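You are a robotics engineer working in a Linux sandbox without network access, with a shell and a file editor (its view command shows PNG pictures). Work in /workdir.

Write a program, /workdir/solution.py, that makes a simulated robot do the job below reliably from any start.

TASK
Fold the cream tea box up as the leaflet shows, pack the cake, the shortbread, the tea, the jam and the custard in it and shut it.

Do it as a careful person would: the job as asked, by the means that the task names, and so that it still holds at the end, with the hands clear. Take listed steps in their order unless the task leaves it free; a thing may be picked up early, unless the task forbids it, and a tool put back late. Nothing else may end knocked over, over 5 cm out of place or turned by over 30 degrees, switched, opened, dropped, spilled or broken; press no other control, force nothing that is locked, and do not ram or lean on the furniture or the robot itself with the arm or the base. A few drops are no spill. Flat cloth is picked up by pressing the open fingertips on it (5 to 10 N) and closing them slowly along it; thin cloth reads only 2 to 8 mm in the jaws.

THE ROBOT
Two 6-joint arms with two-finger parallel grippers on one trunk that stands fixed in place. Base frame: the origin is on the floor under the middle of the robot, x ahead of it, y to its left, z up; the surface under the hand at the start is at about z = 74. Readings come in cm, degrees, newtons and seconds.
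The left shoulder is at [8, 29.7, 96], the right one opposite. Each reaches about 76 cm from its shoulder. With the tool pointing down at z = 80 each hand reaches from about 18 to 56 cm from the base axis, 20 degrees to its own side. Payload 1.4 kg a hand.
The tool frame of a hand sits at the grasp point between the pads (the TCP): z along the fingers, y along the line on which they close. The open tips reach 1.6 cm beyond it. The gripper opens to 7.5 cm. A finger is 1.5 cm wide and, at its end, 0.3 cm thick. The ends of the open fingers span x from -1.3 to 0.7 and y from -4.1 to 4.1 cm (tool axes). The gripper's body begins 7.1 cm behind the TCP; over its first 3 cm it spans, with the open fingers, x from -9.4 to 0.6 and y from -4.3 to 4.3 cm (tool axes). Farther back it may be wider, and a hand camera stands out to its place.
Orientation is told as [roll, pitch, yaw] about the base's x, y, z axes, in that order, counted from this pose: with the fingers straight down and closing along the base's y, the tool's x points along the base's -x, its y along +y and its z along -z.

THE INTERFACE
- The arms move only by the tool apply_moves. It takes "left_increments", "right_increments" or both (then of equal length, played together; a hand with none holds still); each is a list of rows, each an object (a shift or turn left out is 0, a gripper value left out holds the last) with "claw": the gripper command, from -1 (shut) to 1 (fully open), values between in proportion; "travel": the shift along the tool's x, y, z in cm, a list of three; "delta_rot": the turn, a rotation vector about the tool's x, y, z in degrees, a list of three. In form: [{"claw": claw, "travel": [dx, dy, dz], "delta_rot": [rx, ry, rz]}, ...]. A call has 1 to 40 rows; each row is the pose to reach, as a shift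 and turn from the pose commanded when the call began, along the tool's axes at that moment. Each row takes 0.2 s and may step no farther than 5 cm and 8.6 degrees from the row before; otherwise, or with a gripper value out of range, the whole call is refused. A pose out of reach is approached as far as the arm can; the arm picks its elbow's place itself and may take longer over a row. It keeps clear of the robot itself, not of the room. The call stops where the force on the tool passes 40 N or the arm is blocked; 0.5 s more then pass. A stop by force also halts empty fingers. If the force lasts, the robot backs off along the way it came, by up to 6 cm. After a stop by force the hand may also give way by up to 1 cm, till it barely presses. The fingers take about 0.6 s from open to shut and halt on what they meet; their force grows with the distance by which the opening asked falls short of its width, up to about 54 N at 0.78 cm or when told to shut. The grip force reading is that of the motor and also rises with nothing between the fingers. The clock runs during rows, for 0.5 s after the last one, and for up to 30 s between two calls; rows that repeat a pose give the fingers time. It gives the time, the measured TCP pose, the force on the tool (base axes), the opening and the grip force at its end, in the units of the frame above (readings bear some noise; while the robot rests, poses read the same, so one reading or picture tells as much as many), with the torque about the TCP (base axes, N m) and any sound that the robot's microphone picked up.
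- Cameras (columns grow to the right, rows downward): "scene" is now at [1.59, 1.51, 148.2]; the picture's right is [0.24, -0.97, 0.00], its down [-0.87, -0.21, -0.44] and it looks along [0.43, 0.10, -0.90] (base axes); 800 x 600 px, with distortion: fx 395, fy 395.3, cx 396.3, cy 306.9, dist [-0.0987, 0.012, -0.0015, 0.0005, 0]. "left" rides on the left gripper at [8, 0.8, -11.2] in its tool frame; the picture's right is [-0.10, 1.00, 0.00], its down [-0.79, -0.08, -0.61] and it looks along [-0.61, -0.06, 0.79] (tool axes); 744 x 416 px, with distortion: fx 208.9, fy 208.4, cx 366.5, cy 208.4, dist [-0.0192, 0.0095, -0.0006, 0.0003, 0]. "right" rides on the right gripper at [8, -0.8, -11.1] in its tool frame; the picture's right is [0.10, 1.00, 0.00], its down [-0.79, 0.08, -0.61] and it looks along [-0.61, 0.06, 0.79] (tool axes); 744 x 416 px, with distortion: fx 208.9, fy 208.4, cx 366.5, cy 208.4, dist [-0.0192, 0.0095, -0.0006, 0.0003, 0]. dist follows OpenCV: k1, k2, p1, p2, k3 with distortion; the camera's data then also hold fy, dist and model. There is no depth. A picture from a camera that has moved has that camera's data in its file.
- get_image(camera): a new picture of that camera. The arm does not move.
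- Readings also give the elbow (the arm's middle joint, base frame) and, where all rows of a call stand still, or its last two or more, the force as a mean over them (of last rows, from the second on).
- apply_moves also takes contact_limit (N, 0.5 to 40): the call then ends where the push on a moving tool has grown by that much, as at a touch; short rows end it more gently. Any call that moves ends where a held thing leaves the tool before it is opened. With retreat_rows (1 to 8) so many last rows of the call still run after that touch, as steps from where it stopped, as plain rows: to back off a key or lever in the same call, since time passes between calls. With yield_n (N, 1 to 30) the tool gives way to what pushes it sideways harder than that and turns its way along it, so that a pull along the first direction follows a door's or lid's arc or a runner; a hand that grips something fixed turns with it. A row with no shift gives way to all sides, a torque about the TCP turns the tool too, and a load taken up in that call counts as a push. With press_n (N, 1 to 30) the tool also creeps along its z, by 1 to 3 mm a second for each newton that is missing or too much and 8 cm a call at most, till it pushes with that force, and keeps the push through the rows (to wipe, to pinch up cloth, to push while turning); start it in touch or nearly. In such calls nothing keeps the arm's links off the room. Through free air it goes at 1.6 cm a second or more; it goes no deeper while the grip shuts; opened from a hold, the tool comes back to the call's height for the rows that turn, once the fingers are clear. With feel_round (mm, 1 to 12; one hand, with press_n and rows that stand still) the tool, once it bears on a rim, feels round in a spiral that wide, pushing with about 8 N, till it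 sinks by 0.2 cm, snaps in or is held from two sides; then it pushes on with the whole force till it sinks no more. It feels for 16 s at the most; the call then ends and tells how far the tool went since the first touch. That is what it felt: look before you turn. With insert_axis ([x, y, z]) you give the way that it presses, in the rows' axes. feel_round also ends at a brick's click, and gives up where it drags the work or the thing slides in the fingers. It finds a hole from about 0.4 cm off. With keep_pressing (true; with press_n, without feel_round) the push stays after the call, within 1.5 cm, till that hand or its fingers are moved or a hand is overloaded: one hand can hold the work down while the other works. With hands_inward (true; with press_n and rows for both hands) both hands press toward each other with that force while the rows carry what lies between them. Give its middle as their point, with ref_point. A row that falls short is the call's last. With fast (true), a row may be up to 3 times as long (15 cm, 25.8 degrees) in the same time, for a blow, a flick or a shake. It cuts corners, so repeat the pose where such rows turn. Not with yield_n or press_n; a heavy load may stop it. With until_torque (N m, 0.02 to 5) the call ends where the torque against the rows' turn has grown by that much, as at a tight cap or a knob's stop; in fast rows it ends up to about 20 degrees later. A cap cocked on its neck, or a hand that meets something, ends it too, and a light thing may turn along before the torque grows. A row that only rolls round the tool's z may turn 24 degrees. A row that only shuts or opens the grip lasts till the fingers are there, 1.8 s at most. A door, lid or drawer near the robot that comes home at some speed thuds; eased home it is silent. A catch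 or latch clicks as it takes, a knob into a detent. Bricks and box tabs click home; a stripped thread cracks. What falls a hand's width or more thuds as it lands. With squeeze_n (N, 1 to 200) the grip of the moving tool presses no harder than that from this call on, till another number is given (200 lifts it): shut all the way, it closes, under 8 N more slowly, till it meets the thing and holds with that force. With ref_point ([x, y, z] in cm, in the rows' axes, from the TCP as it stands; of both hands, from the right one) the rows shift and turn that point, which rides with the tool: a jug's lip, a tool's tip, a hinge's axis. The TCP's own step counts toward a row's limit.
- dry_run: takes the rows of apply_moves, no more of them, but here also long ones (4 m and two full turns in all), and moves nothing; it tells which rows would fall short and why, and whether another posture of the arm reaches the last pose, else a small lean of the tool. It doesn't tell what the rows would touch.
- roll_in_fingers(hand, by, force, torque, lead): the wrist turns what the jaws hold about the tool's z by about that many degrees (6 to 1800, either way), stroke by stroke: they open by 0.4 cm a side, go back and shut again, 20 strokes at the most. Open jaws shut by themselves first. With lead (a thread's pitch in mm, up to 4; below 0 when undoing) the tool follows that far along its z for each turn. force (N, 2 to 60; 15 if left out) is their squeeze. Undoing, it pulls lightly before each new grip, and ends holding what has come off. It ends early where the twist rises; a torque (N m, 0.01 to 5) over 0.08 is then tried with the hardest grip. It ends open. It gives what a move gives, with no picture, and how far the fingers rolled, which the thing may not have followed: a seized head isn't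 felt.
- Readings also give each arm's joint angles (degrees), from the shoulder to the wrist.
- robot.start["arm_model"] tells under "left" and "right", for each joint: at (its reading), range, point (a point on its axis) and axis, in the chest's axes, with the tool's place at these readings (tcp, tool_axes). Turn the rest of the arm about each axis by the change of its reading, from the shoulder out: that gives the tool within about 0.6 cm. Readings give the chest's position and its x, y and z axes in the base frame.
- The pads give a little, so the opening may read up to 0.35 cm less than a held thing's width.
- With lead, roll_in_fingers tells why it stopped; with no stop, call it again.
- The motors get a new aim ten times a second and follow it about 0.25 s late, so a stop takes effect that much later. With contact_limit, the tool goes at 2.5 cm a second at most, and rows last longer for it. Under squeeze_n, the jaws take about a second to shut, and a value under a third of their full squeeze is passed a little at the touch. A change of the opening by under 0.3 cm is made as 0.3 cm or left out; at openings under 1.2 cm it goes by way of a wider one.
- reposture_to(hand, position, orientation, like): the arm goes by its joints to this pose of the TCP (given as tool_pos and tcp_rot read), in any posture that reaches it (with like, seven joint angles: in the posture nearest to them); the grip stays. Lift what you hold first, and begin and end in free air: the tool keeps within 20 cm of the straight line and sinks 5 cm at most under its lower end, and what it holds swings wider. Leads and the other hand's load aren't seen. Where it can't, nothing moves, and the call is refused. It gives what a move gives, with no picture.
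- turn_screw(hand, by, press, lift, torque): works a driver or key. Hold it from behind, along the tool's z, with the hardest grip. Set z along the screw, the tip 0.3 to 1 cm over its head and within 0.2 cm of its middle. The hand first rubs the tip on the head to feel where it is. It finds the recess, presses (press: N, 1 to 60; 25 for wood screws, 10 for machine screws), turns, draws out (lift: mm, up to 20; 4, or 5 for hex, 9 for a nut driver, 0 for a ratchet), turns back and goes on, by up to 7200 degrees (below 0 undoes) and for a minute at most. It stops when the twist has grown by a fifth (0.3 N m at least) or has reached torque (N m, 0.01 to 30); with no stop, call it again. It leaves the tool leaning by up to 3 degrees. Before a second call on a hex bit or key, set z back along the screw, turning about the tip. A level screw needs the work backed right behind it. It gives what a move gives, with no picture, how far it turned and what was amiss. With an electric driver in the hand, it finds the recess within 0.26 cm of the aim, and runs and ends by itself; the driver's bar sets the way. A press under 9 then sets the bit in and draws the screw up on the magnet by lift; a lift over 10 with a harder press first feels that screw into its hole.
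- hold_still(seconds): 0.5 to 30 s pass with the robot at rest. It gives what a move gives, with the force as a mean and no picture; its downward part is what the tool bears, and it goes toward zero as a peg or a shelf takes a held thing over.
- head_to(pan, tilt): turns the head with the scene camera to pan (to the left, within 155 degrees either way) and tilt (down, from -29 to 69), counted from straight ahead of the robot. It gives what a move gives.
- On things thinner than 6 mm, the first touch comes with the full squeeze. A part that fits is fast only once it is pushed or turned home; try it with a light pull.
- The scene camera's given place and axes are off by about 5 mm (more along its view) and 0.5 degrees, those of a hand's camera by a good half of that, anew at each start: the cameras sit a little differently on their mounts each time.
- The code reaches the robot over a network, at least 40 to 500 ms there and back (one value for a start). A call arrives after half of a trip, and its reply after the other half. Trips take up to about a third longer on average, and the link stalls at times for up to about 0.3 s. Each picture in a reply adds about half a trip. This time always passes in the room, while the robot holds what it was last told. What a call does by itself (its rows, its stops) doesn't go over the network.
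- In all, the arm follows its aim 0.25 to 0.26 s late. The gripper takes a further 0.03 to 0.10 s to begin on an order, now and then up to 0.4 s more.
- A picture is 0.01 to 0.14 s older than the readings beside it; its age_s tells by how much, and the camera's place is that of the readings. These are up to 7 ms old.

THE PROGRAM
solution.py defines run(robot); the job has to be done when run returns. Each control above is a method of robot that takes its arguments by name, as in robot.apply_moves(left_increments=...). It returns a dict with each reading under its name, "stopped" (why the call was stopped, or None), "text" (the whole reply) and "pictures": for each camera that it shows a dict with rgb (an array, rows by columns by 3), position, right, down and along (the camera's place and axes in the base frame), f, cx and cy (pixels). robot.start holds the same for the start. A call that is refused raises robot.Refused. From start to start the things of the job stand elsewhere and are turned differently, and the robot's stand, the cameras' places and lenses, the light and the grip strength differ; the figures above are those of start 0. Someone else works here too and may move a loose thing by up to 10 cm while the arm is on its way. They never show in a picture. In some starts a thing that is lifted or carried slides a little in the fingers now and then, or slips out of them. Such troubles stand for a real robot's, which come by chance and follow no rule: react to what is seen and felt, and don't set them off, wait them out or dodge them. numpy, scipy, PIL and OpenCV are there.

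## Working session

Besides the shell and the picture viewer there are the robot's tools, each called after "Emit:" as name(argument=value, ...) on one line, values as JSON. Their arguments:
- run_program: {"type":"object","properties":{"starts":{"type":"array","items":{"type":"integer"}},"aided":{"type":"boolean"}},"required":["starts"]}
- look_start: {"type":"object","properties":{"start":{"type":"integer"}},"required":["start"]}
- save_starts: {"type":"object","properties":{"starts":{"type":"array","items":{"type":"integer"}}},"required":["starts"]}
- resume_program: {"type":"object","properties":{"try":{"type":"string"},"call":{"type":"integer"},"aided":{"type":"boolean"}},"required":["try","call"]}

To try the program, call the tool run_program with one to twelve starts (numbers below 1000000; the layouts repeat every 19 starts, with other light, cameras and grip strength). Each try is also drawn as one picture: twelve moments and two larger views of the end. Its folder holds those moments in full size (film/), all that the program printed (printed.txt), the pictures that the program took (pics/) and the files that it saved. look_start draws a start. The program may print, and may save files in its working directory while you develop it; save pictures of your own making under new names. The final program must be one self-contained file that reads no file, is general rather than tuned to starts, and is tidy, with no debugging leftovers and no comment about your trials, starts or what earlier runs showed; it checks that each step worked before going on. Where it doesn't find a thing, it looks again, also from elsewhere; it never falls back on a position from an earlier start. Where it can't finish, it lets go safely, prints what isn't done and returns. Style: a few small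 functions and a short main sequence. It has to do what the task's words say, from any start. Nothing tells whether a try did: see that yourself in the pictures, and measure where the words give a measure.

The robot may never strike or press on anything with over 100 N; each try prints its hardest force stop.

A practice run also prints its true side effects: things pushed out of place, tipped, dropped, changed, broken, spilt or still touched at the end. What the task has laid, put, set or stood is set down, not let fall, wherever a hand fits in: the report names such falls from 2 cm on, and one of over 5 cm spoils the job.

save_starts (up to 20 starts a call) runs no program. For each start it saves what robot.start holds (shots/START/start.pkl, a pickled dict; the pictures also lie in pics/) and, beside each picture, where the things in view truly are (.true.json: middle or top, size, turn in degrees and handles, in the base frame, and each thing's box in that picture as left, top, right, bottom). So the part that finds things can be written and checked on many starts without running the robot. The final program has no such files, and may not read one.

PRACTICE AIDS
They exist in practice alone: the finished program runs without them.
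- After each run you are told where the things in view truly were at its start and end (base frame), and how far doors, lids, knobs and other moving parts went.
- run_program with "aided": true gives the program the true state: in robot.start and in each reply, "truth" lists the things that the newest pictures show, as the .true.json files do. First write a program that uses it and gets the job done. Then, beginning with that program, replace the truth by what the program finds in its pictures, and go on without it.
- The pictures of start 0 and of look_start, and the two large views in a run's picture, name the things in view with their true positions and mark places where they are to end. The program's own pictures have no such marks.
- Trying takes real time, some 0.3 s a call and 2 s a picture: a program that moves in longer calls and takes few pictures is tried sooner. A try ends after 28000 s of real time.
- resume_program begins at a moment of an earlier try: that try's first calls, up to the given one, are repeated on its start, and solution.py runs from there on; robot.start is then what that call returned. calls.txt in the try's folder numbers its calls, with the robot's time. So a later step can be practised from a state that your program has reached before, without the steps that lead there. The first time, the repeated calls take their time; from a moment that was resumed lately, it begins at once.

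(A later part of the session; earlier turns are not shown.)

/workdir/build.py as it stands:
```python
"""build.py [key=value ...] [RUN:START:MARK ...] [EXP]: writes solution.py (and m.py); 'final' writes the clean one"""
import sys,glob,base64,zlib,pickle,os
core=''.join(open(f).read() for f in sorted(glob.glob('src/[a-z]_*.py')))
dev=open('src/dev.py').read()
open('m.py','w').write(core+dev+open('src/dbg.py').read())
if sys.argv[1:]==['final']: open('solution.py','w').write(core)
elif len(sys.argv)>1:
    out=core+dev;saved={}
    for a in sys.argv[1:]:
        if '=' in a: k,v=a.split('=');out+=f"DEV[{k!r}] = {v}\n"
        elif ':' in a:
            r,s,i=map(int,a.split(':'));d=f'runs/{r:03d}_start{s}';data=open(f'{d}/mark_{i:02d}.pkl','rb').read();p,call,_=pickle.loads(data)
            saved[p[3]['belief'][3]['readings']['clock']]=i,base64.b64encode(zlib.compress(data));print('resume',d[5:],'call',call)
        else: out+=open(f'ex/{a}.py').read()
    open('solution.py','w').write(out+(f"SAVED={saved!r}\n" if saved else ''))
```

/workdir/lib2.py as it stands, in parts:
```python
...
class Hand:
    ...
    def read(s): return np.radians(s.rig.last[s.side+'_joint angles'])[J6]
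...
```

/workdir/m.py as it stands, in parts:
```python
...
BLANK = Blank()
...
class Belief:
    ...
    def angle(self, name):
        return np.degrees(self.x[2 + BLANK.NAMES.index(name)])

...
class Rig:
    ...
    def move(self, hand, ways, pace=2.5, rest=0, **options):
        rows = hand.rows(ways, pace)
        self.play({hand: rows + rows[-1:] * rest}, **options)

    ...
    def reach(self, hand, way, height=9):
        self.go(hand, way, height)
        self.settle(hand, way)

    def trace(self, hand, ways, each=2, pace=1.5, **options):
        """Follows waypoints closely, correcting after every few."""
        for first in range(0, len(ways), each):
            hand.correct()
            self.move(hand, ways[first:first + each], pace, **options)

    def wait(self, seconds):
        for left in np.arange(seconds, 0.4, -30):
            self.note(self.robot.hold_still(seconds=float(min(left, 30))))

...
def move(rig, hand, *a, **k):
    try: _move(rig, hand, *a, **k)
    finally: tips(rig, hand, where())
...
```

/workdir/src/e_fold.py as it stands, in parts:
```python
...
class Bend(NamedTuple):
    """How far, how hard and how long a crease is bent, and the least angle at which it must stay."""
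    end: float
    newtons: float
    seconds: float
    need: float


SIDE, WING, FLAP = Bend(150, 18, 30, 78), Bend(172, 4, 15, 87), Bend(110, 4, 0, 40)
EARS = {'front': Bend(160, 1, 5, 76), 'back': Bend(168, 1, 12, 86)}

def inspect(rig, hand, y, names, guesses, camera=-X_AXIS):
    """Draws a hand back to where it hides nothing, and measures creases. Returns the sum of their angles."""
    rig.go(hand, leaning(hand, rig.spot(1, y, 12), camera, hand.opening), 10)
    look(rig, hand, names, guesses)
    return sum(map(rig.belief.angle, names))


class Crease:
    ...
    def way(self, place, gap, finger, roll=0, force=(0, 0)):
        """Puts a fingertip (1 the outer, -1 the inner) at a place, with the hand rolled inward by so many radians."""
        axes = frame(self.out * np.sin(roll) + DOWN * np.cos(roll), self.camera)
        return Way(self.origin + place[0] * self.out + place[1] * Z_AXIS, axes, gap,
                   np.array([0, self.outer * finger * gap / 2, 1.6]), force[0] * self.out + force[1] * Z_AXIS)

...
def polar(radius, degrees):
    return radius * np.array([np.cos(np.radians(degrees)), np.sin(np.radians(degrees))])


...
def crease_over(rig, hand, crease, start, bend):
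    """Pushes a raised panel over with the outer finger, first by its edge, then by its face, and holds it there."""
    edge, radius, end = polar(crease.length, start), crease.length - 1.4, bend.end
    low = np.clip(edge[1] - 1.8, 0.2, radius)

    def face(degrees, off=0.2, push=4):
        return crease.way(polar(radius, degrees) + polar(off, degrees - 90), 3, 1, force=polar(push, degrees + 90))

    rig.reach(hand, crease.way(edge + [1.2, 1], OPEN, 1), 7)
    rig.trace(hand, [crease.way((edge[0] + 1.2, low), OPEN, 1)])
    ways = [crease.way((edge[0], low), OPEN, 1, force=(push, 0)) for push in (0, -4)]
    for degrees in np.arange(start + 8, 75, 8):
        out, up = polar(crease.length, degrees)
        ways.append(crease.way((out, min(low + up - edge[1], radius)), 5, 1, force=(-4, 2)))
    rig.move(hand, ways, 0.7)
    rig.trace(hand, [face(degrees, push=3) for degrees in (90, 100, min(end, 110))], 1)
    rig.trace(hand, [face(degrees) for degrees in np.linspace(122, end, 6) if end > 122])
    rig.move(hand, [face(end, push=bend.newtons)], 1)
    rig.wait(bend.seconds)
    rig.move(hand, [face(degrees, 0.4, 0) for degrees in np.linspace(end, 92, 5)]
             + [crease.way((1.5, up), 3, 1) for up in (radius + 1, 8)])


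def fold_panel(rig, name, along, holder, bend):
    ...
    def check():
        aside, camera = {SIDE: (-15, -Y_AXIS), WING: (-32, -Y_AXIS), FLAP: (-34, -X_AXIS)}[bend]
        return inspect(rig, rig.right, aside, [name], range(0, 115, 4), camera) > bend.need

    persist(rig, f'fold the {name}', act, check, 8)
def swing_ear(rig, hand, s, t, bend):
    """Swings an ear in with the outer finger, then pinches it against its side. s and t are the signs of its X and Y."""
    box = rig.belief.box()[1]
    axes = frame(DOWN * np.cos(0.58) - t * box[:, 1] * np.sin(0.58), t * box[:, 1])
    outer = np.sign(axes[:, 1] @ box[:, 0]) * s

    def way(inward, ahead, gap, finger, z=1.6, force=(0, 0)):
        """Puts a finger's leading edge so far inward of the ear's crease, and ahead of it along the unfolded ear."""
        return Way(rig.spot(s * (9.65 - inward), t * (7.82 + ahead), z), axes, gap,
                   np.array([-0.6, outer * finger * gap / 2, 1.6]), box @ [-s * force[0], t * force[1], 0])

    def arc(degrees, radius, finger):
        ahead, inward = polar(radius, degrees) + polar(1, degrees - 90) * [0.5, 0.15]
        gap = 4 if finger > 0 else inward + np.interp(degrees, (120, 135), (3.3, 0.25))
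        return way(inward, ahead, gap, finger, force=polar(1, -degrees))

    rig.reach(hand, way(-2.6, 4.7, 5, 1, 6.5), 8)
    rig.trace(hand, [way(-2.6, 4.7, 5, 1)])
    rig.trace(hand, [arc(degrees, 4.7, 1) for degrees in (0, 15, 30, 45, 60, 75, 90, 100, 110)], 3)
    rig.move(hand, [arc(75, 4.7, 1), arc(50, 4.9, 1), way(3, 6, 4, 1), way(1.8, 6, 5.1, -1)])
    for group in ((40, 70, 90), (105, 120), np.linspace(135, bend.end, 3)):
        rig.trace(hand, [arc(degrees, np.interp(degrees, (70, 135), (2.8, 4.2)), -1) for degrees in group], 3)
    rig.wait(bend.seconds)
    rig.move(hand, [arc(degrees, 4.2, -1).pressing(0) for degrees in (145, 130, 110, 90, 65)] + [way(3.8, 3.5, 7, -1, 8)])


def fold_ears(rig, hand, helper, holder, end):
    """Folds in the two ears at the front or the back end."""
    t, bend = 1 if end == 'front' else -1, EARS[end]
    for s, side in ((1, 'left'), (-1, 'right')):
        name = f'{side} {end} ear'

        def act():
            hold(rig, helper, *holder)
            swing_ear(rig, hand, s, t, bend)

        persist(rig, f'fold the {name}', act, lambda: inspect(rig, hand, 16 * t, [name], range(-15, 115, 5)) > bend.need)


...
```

```bash
cd /workdir; for s in 4 10; do echo == $s; grep "roll_front\|lock_tabs" runs/067_start$s/moves.log | grep -v "+12" | cut -c1-170 | sed -n 1,17p; grep "look\|^#" runs/067_start$s/steps.log | tail -12 | cut -c1-150 | head -5; done
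```

```text
== 4
378 roll_front+13 l aim [-0. 15.5 9.] tips [0.1 18.5 9.6] [0.1 12.4 9.6] F [-5. 5. 0.] w 6.03 0.1 | front:53
379 roll_front+13 l aim [-0. 13. 9.6] tips [0.1 16. 9.8] [0.1 10. 9.8] F [-6. 5. 0.] w 6.01 0.1 | front:65 top:25
380 roll_front+13 l aim [-0. 10.5 9.6] tips [0.1 13.5 9.6] [0.1 7.5 9.6] F [-5. 6. -0.] w 6.01 0.0 | front:79 RFE:88
381 roll_front+14 l aim [-0. 9.2 9.] tips [-0.3 12.8 8.4] [-0.3 6.7 8.3] F [-4. 6. 1.] w 6.01 0.0 | front:85 top:31 inner:14
382 roll_front+14 l aim [-0. 8.2 8.1] tips [-0.3 11.5 7.8] [-0.3 5.5 7.7] F [-6. 8. 1.] w 6.01 0.0 | front:91 top:37 inner:16 LFE:95 RFE:96
383 roll_front+14 l aim [-0. 7.5 7.] tips [-0.2 11. 7.2] [-0.2 5. 7.1] F [-7. 10. 2.] w 6.0 0.1 | top:44 inner:19 LFE:102 RFE:103
384 roll_front+14 l aim [-0. 7.1 5.8] tips [-0.3 10.6 6.5] [-0.3 4.6 6.4] F [-5. 8. 6.] w 6.0 0.1 | top:52 inner:24 LFE:104 RFE:105
385 roll_front+14 l aim [-0. 6.7 4.6] tips [-0.3 9.9 6.1] [-0.3 4.6 6.] F [-6. 12. 11.] w 5.38 0.0 | top:50 inner:32 RFE:104
386 roll_front+14 l aim [-0. 6.7 3.4] tips [-0.3 9.3 5.6] [-0.3 4.6 5.6] F [-1. 6. 16.] w 4.68 0.1 | top:45 inner:45
387 roll_front+14 l aim [-0. 6.8 2.6] tips [-0.4 8.6 5.4] [-0.4 4.6 5.5] F [2. 3. 20.] w 4.0 0.0 | inner:50
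388 roll_front+14 l aim [-0. 7.1 2.] tips [-0.4 7.9 5.] [-0.4 4.9 5.1] F [0. 3. 20.] w 3.01 0.1 | top:39 inner:62 LFE:101 RFE:101
389 lock_tabs+5 l aim [-0. 7.8 1.6] tips [-0.2 7.9 5.1] [-0.2 5.1 5.3] F [4. -3. 17.] w 2.81 5.1 |
390 lock_tabs+5 l aim [-0. 7.8 1.4] tips [-0.3 7.9 5.1] [-0.3 5.5 5.2] F [0. 1. 19.] w 2.34 12.0 | top:37 inner:68
391 lock_tabs+5 l aim [-0. 7.8 1.4] tips [-0.3 7.9 5.1] [-0.3 6.8 5.1] F [-1. 3. 18.] w 1.05 26.4 | front:91 top:38 inner:97 LFE:92 RS:85 RFE:92
392 lock_tabs+5 l aim [-0. 7.8 1.] tips [-0.4 7.8 5.] [-0.4 6.8 5.] F [1. 1. 24.] w 0.97 28.8 | top:36 inner:102
 !! 393 lock_tabs+7 stopped in row 5 (left hand): the arm was blocked
393 lock_tabs+7 l aim [-0.3 7.5 5.3] tips [-0.3 8. 5.3] [-0.3 7. 5.3] F [0. 1. 4.] w 0.99 16.3 | inner:103
#23 fold the right front ear c343 t683
 look 358 0.85 [38.2 -11.6 -1.] err [0.5 1. 1.3] RFE:84?/85
#24 lock the front wall c358 t712
 look 373 0.72 [38.2 -11.5 -1.] err [0.4 0.9 1.3] front:51/52 top:22/16 inner:9/8
 look 400 0.85 [38.1 -11.6 -1.] err [0.5 1. 1.4] front:53/52 top:26/46 inner:57/36 RS:85/71
== 10
379 roll_front+13 l aim [-0. 14.9 9.1] tips [0.2 17.7 9.5] [0.2 11.7 9.6] F [-6. 5. -1.] w 5.97 0.0 |
380 roll_front+13 l aim [-0. 12.7 9.6] tips [0.2 15.4 9.8] [0.2 9.4 9.8] F [-5. 5. -0.] w 5.97 0.1 |
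381 roll_front+13 l aim [-0. 10.4 9.6] tips [-0.1 13.3 9.6] [-0.1 7.4 9.6] F [-5. 6. -1.] w 5.97 0.0 |
382 roll_front+14 l aim [-0. 9.2 9.] tips [-0.4 12.5 7.9] [-0.4 6.6 7.8] F [-6. 5. -1.] w 5.97 0.0 |
383 roll_front+14 l aim [-0. 8.2 8.1] tips [-0.2 11.4 7.8] [-0.1 5.5 7.7] F [-5. 7. 0.] w 5.97 0.0 | front:56
384 roll_front+14 l aim [-0. 7.5 7.] tips [-0.2 10.9 6.9] [-0.2 4.9 6.9] F [-5. 6. 1.] w 5.97 0.4 | front:59
385 roll_front+14 l aim [-0. 7.1 5.8] tips [-0.1 10.5 5.9] [-0.1 4.5 5.8] F [-6. 8. 1.] w 5.97 0.6 | front:62
386 roll_front+14 l aim [-0. 6.7 4.6] tips [-0.1 10.2 5.5] [-0. 4.6 5.4] F [-4. 7. 5.] w 5.59 1.3 | front:66 RFE:85
387 roll_front+14 l aim [-0. 6.7 3.4] tips [-0.1 9.6 3.1] [-0.1 4.8 3.] F [0. 4. 7.] w 4.79 2.7 | front:73
388 roll_front+14 l aim [-0. 6.8 2.6] tips [0. 9.5 3.2] [0. 5.5 3.1] F [4. -0. 5.] w 3.91 1.8 | top:19 inner:4 RFE:86
389 roll_front+14 l aim [-0. 7.1 2.] tips [-0.1 9.5 3.] [-0.1 6.5 2.9] F [4. -1. 12.] w 3.0 4.2 |
390 lock_tabs+5 l aim [-0. 7.8 1.6] tips [-0. 9. 3.3] [-0. 8.3 3.3] F [1. 0. 8.] w 0.68 6.7 | front:80 top:14 inner:2
391 lock_tabs+7 l aim [-0. 7.8 0.4] tips [-0.1 7.9 2.9] F [1. 1. 25.] w 0.23 27.3 | front:90 top:5 inner:-1 RFE:90
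392 lock_tabs+7 l aim [-0. 7.8 0.4] tips [-0.4 8.1 2.2] F [-2. 4. 30.] w 0.27 25.9 |
 !! 393 lock_tabs+7 stopped in row 3 (left hand): the arm was blocked
393 lock_tabs+7 l aim [-0. 8.1 3.3] tips [-0. 8.1 3.3] F [-3. 3. 4.] w 0.27 26.7 |
411 roll_front+13 l aim [-0. 16.1 8.7] tips [0.2 18.7 8.7] [0.1 12.7 8.8] F [-5. 4. -0.] w 5.97 0.2 |
#23 fold the right front ear c348 t654
 look 362 0.90 [39.8 -10.8 2.] err [-0.9 0.1 0.3] RFE:83?/84
#24 lock the front wall c362 t682
 look 376 0.66 [39.7 -10.7 2.] err [-0.9 -0. 0.4] front:51/52 top:25/19 inner:6/11
 look 400 0.50 [39.7 -13.8 2.] err [-1. 3.9 -0.3] front:51/80 top:18/81 inner:4/54
```

```bash
cd /workdir; python3 - <<'E'
p='src/e_fold.py'; s=open(p).read()
def rep(a,b):
    global s
    assert s.count(a)==1,a
    s=s.replace(a,b)
rep("Bend(150, 18, 30, 78), Bend(172, 4, 15, 87), Bend(110, 4, 0, 40)","Bend(160, 30, 78), Bend(172, 15, 87), Bend(110, 0, 40)")
rep("{'front': Bend(160, 1, 5, 76), 'back': Bend(168, 1, 12, 86)}","{'front': Bend(158, 4, 76), 'back': Bend(165, 10, 86)}")
rep('''How far, how hard and how long''','''How far and how long''')
rep("    newtons: float\n","")
rep("    rig.move(hand, [face(end, push=bend.newtons)], 1)\n","")
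rep('''    """Swings an ear in with the outer finger, then pinches it against its side. s and t are the signs of its X and Y."""
''','''    """Swings an ear in, pinches it against its side and sets that upright again. s and t are the signs of its X and Y."""
''')
rep('''    rig.reach(hand, way(-2.6, 4.7, 5, 1, 6.5), 8)
    rig.trace(hand, [way(-2.6, 4.7, 5, 1)])
''','''    rig.reach(hand, way(-3.2, 4.5, 5.6, 1, 6.5), 8)
    rig.trace(hand, [way(-3.2, 4.5, 5.6, 1)])
''')
rep(''' + [way(3.8, 3.5, 7, -1, 8)])
''',''' + [way(3.8, 3.5, 7, -1, 8)])
    rig.trace(hand, [way(-2, -3.2, 4, 1, z) for z in (8, 4.3)] + [way(k, -3.2, 4, 1, 4.3, (1, 0)) for k in (-0.7, 0.2)])
    rig.move(hand, [way(-1.5, -3.2, 4, 1, z) for z in (4.3, 8)])
''')
rep("range(-15, 115, 5))","range(-40, 115, 5))")
open(p,'w').write(s)
E
python3 build.py cheat=1 67:9:16 67:4:16 67:10:16
```

```text
resume 067_start9 call 170
resume 067_start4 call 199
resume 067_start10 call 217
```

Emit:
resume_program(try="067_start9", call=170, aided=true)

```text
start 9: the program ran to its end; ended at 850 s after 310 calls; force stops 0; side effects: none; picture: runs/069_start9/film.png
truly, at the start (base frame, cm): cream tea box middle [39.3, -10.7, 74.1], turned 177.0 degrees; cake middle [24.3, 31.7, 75.2], turned 40.0 degrees; cream tea box inside top [39.3, -10.8, 74.3], turned 177.0 degrees; shortbread middle [30.7, 14.3, 75.0], turned -126.0 degrees; tea middle [47.9, 35.7, 74.9], turned -82.0 degrees; jam middle [53.3, 17.2, 75.0], turned -121.0 degrees; custard middle [43.6, 19.3, 75.2], turned 138.0 degrees; cream tea box right front ear middle [27.6, 0.7, 74.1], turned to -0.0 degrees (shut 90.0, open 0.0); cream tea box right side middle [27.0, -10.0, 74.1], turned to 0.0 degrees (shut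 90.0, open 0.0); cream tea box front wall middle [39.9, 0.1, 74.1], turned to -0.0 degrees (shut 90.0, open 0.0); cream tea box wall top middle [40.1, 3.1, 74.1], turned to -0.0 degrees (shut 90.0, open 0.0); cream tea box right back ear middle [26.4, -20.7, 74.1], turned to 0.0 degrees (shut 90.0, open 0.0); cream tea box inner wall middle [40.2, 6.1, 74.1], turned to -0.0 degrees (shut 90.0, open 0.0); cream tea box back wall middle [38.7, -21.5, 74.1], turned to -0.0 degrees (shut 90.0, open 0.0); cream tea box left front ear middle [52.2, -0.6, 74.1], turned to -0.0 degrees (shut 90.0, open 0.0); cream tea box left side middle [51.6, -11.4, 74.1], turned to 0.0 degrees (shut 90.0, open 0.0)
truly, at the end (base frame, cm): cream tea box middle [38.0, -10.8, 74.2], turned -180.0 degrees; cake middle [24.3, 31.7, 75.2], turned 40.0 degrees; cream tea box inside top [38.0, -11.0, 74.3], turned -180.0 degrees; shortbread middle [33.9, 29.2, 75.0], turned 179.0 degrees; tea middle [47.9, 35.7, 74.9], turned -82.0 degrees; jam middle [27.6, 21.7, 75.0], turned -170.0 degrees; custard middle [43.6, 19.3, 75.2], turned 138.0 degrees; cream tea box inner wall middle [38.0, 0.9, 79.1], turned to 70.8 degrees (shut 90.0, open 0.0); cream tea box wall top middle [38.0, 2.3, 76.7], turned to 30.9 degrees (shut 90.0, open 0.0); cream tea box right back ear middle [31.1, -18.2, 76.9], turned to 98.1 degrees (shut 90.0, open 0.0); cream tea box front wall middle [38.0, -0.2, 75.3], turned to 25.7 degrees (shut 90.0, open 0.0); cream tea box left back ear middle [45.1, -18.8, 77.1], turned to 86.3 degrees (shut 90.0, open 0.0); cream tea box back wall middle [38.0, -21.6, 74.2], turned to 0.0 degrees (shut 90.0, open 0.0); cream tea box left front ear middle [45.1, -3.2, 77.1], turned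 to 95.0 degrees (shut 90.0, open 0.0); cream tea box right front ear middle [31.2, -2.7, 76.9], turned to 85.3 degrees (shut 90.0, open 0.0); cream tea box right side middle [28.2, -10.8, 76.8], turned to 87.1 degrees (shut 90.0, open 0.0)
truly, parts that move: cream tea box right front ear turns from 90 (shut) to 0 (open) degrees: -0 at the start, -25.5 to 147.4 on the way, 85.3 at the end; cream tea box right side turns from 90 (shut) to 0 (open) degrees: 0 at the start, 0 to 146.8 on the way, 87.1 at the end; cream tea box front wall turns from 90 (shut) to 0 (open) degrees: -0 at the start, -0 to 91.5 on the way, 25.7 at the end; cream tea box wall top turns from 90 (shut) to 0 (open) degrees: -0 at the start, -0 to 61.2 on the way, 30.9 at the end; cream tea box right back ear turns from 90 (shut) to 0 (open) degrees: 0 at the start, -25.8 to 164.5 on the way, 98.1 at the end; cream tea box inner wall turns from 90 (shut) to 0 (open) degrees: -0 at the start, -0 to 129.1 on the way, 70.8 at the end; cream tea box back wall turns from 90 (shut) to 0 (open) degrees: -0 at the start, -1.7 to 1.2 on the way, 0 at the end; cream tea box left front ear turns from 90 (shut) to 0 (open) degrees: -0 at the start, -9.7 to 163.1 on the way, 95 at the end
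Stopped while rolling the front wall over: the inner wall is caught on the ears
Stopped while rolling the front wall over: the two walls are not together between the fingers
Stopped while rolling the front wall over: the inner wall is caught on the ears
Stopped while rolling the front wall over: the two walls are not together between the fingers
Stopped while rolling the front wall over: the two walls are not together between the fingers
Stopped while rolling the front wall over: the two walls are not together between the fingers
Stopped while rolling the front wall over: the two walls are not together between the fingers
Gave up: could not lock the front wall. Not done: fold tray, crease lid, pack, shut
```

```bash
cd /workdir; d=$(ls -d runs/* | tail -1); echo $d; cut -c1-200 $d/steps.log
```

```text
runs/069_start9
#16 fold the left side c170 t278
 look 187 0.89 [36.3 -11.5 -1.] err [0.6 0.7 0.5] LS:24?/22
 look 205 0.95 [36.1 -11.6 -2.] err [0.7 0.7 1.2] LS:84?/87
#17 slide_box c205 t361
#17 slide the box into place c205 t361
 look 219 0.91 [38.4 -11.8 -1.] err [0.6 0.7 0.5]
#18 fold the right side c219 t386
 look 234 0.92 [38.4 -11.8 -1.] err [0.6 0.7 0.4] RS:16/16
 look 251 0.77 [38.7 -11.9 0.] err [0.6 0.8 0.4] RS:88/86 RFE:-11/2 RBE:-12?/0
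#19 fold the left back ear c251 t466
 look 269 0.77 [38.7 -11.9 0.] err [0.6 0.8 0.5] LBE:86/87 RBE:-12?/2
#20 fold the right back ear c269 t505
 look 288 0.77 [38.7 -11.9 0.] err [0.6 0.8 0.5] RBE:98?/100
#21 clear_the_way c288 t547
#22 fold the left front ear c290 t555
 look 310 0.89 [38.3 -11.3 0.] err [0.6 0.8 1.2] LFE:76/77
#23 fold the right front ear c310 t595
 look 329 0.85 [38.3 -11.1 0.] err [0.6 0.7 1.1] RFE:82?/84
#24 lock the front wall c329 t632
 look 341 0.82 [38.3 -11.1 0.] err [0.6 0.6 1.2] front:50/51 top:26/19 inner:6/11 LFE:95/78 RFE:100?/87
>> Stopped while rolling the front wall over: the inner wall is caught on the ears
 look 356 0.89 [38.2 -11. 0.] err [0.7 0.5 1.] front:52/51 top:28/28 inner:25/25
 !! 369 roll_front+16 stopped in row 1 (left hand): the held thing left the tool
 !! 370 roll_front+16 stopped in row 3 (left hand): the held thing left the tool
 look 383 0.75 [38.2 -11. 0.] err [0.6 0.8 0.9] front:52/53 top:34/58 inner:70/41
>> Stopped while rolling the front wall over: the two walls are not together between the fingers
 look 399 0.90 [38.2 -10.9 0.] err [0.6 0.7 0.8] front:28/24 top:29/59 inner:65/40
>> Stopped while rolling the front wall over: the inner wall is caught on the ears
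 look 414 0.83 [38.1 -10.8 0.] err [0.8 0.6 0.7] front:36/32 top:34/62 inner:72/49
>> Stopped while rolling the front wall over: the two walls are not together between the fingers
 look 429 0.91 [38.1 -10.8 0.] err [0.8 0.6 0.6] front:28/23 top:30/61 inner:67/42 LFE:85/94
>> Stopped while rolling the front wall over: the two walls are not together between the fingers
 look 446 0.93 [38.1 -10.8 0.] err [0.7 0.7 0.5] front:28/24 top:30/61 inner:69/43
>> Stopped while rolling the front wall over: the two walls are not together between the fingers
 look 462 0.95 [38.1 -10.7 0.] err [0.7 0.6 0.5] front:28/23 top:29/60 inner:66/40
>> Stopped while rolling the front wall over: the two walls are not together between the fingers
 look 478 0.93 [38. -10.7 0.] err [0.8 0.6 0.4] front:26/21 top:31/62 inner:71/44
>> Gave up: could not lock the front wall. Not done: fold tray, crease lid, pack, shut
end 480 t850 real 628 cpu 48 [38. -10.8 0.] err [0.8 0.7 0.4]
```

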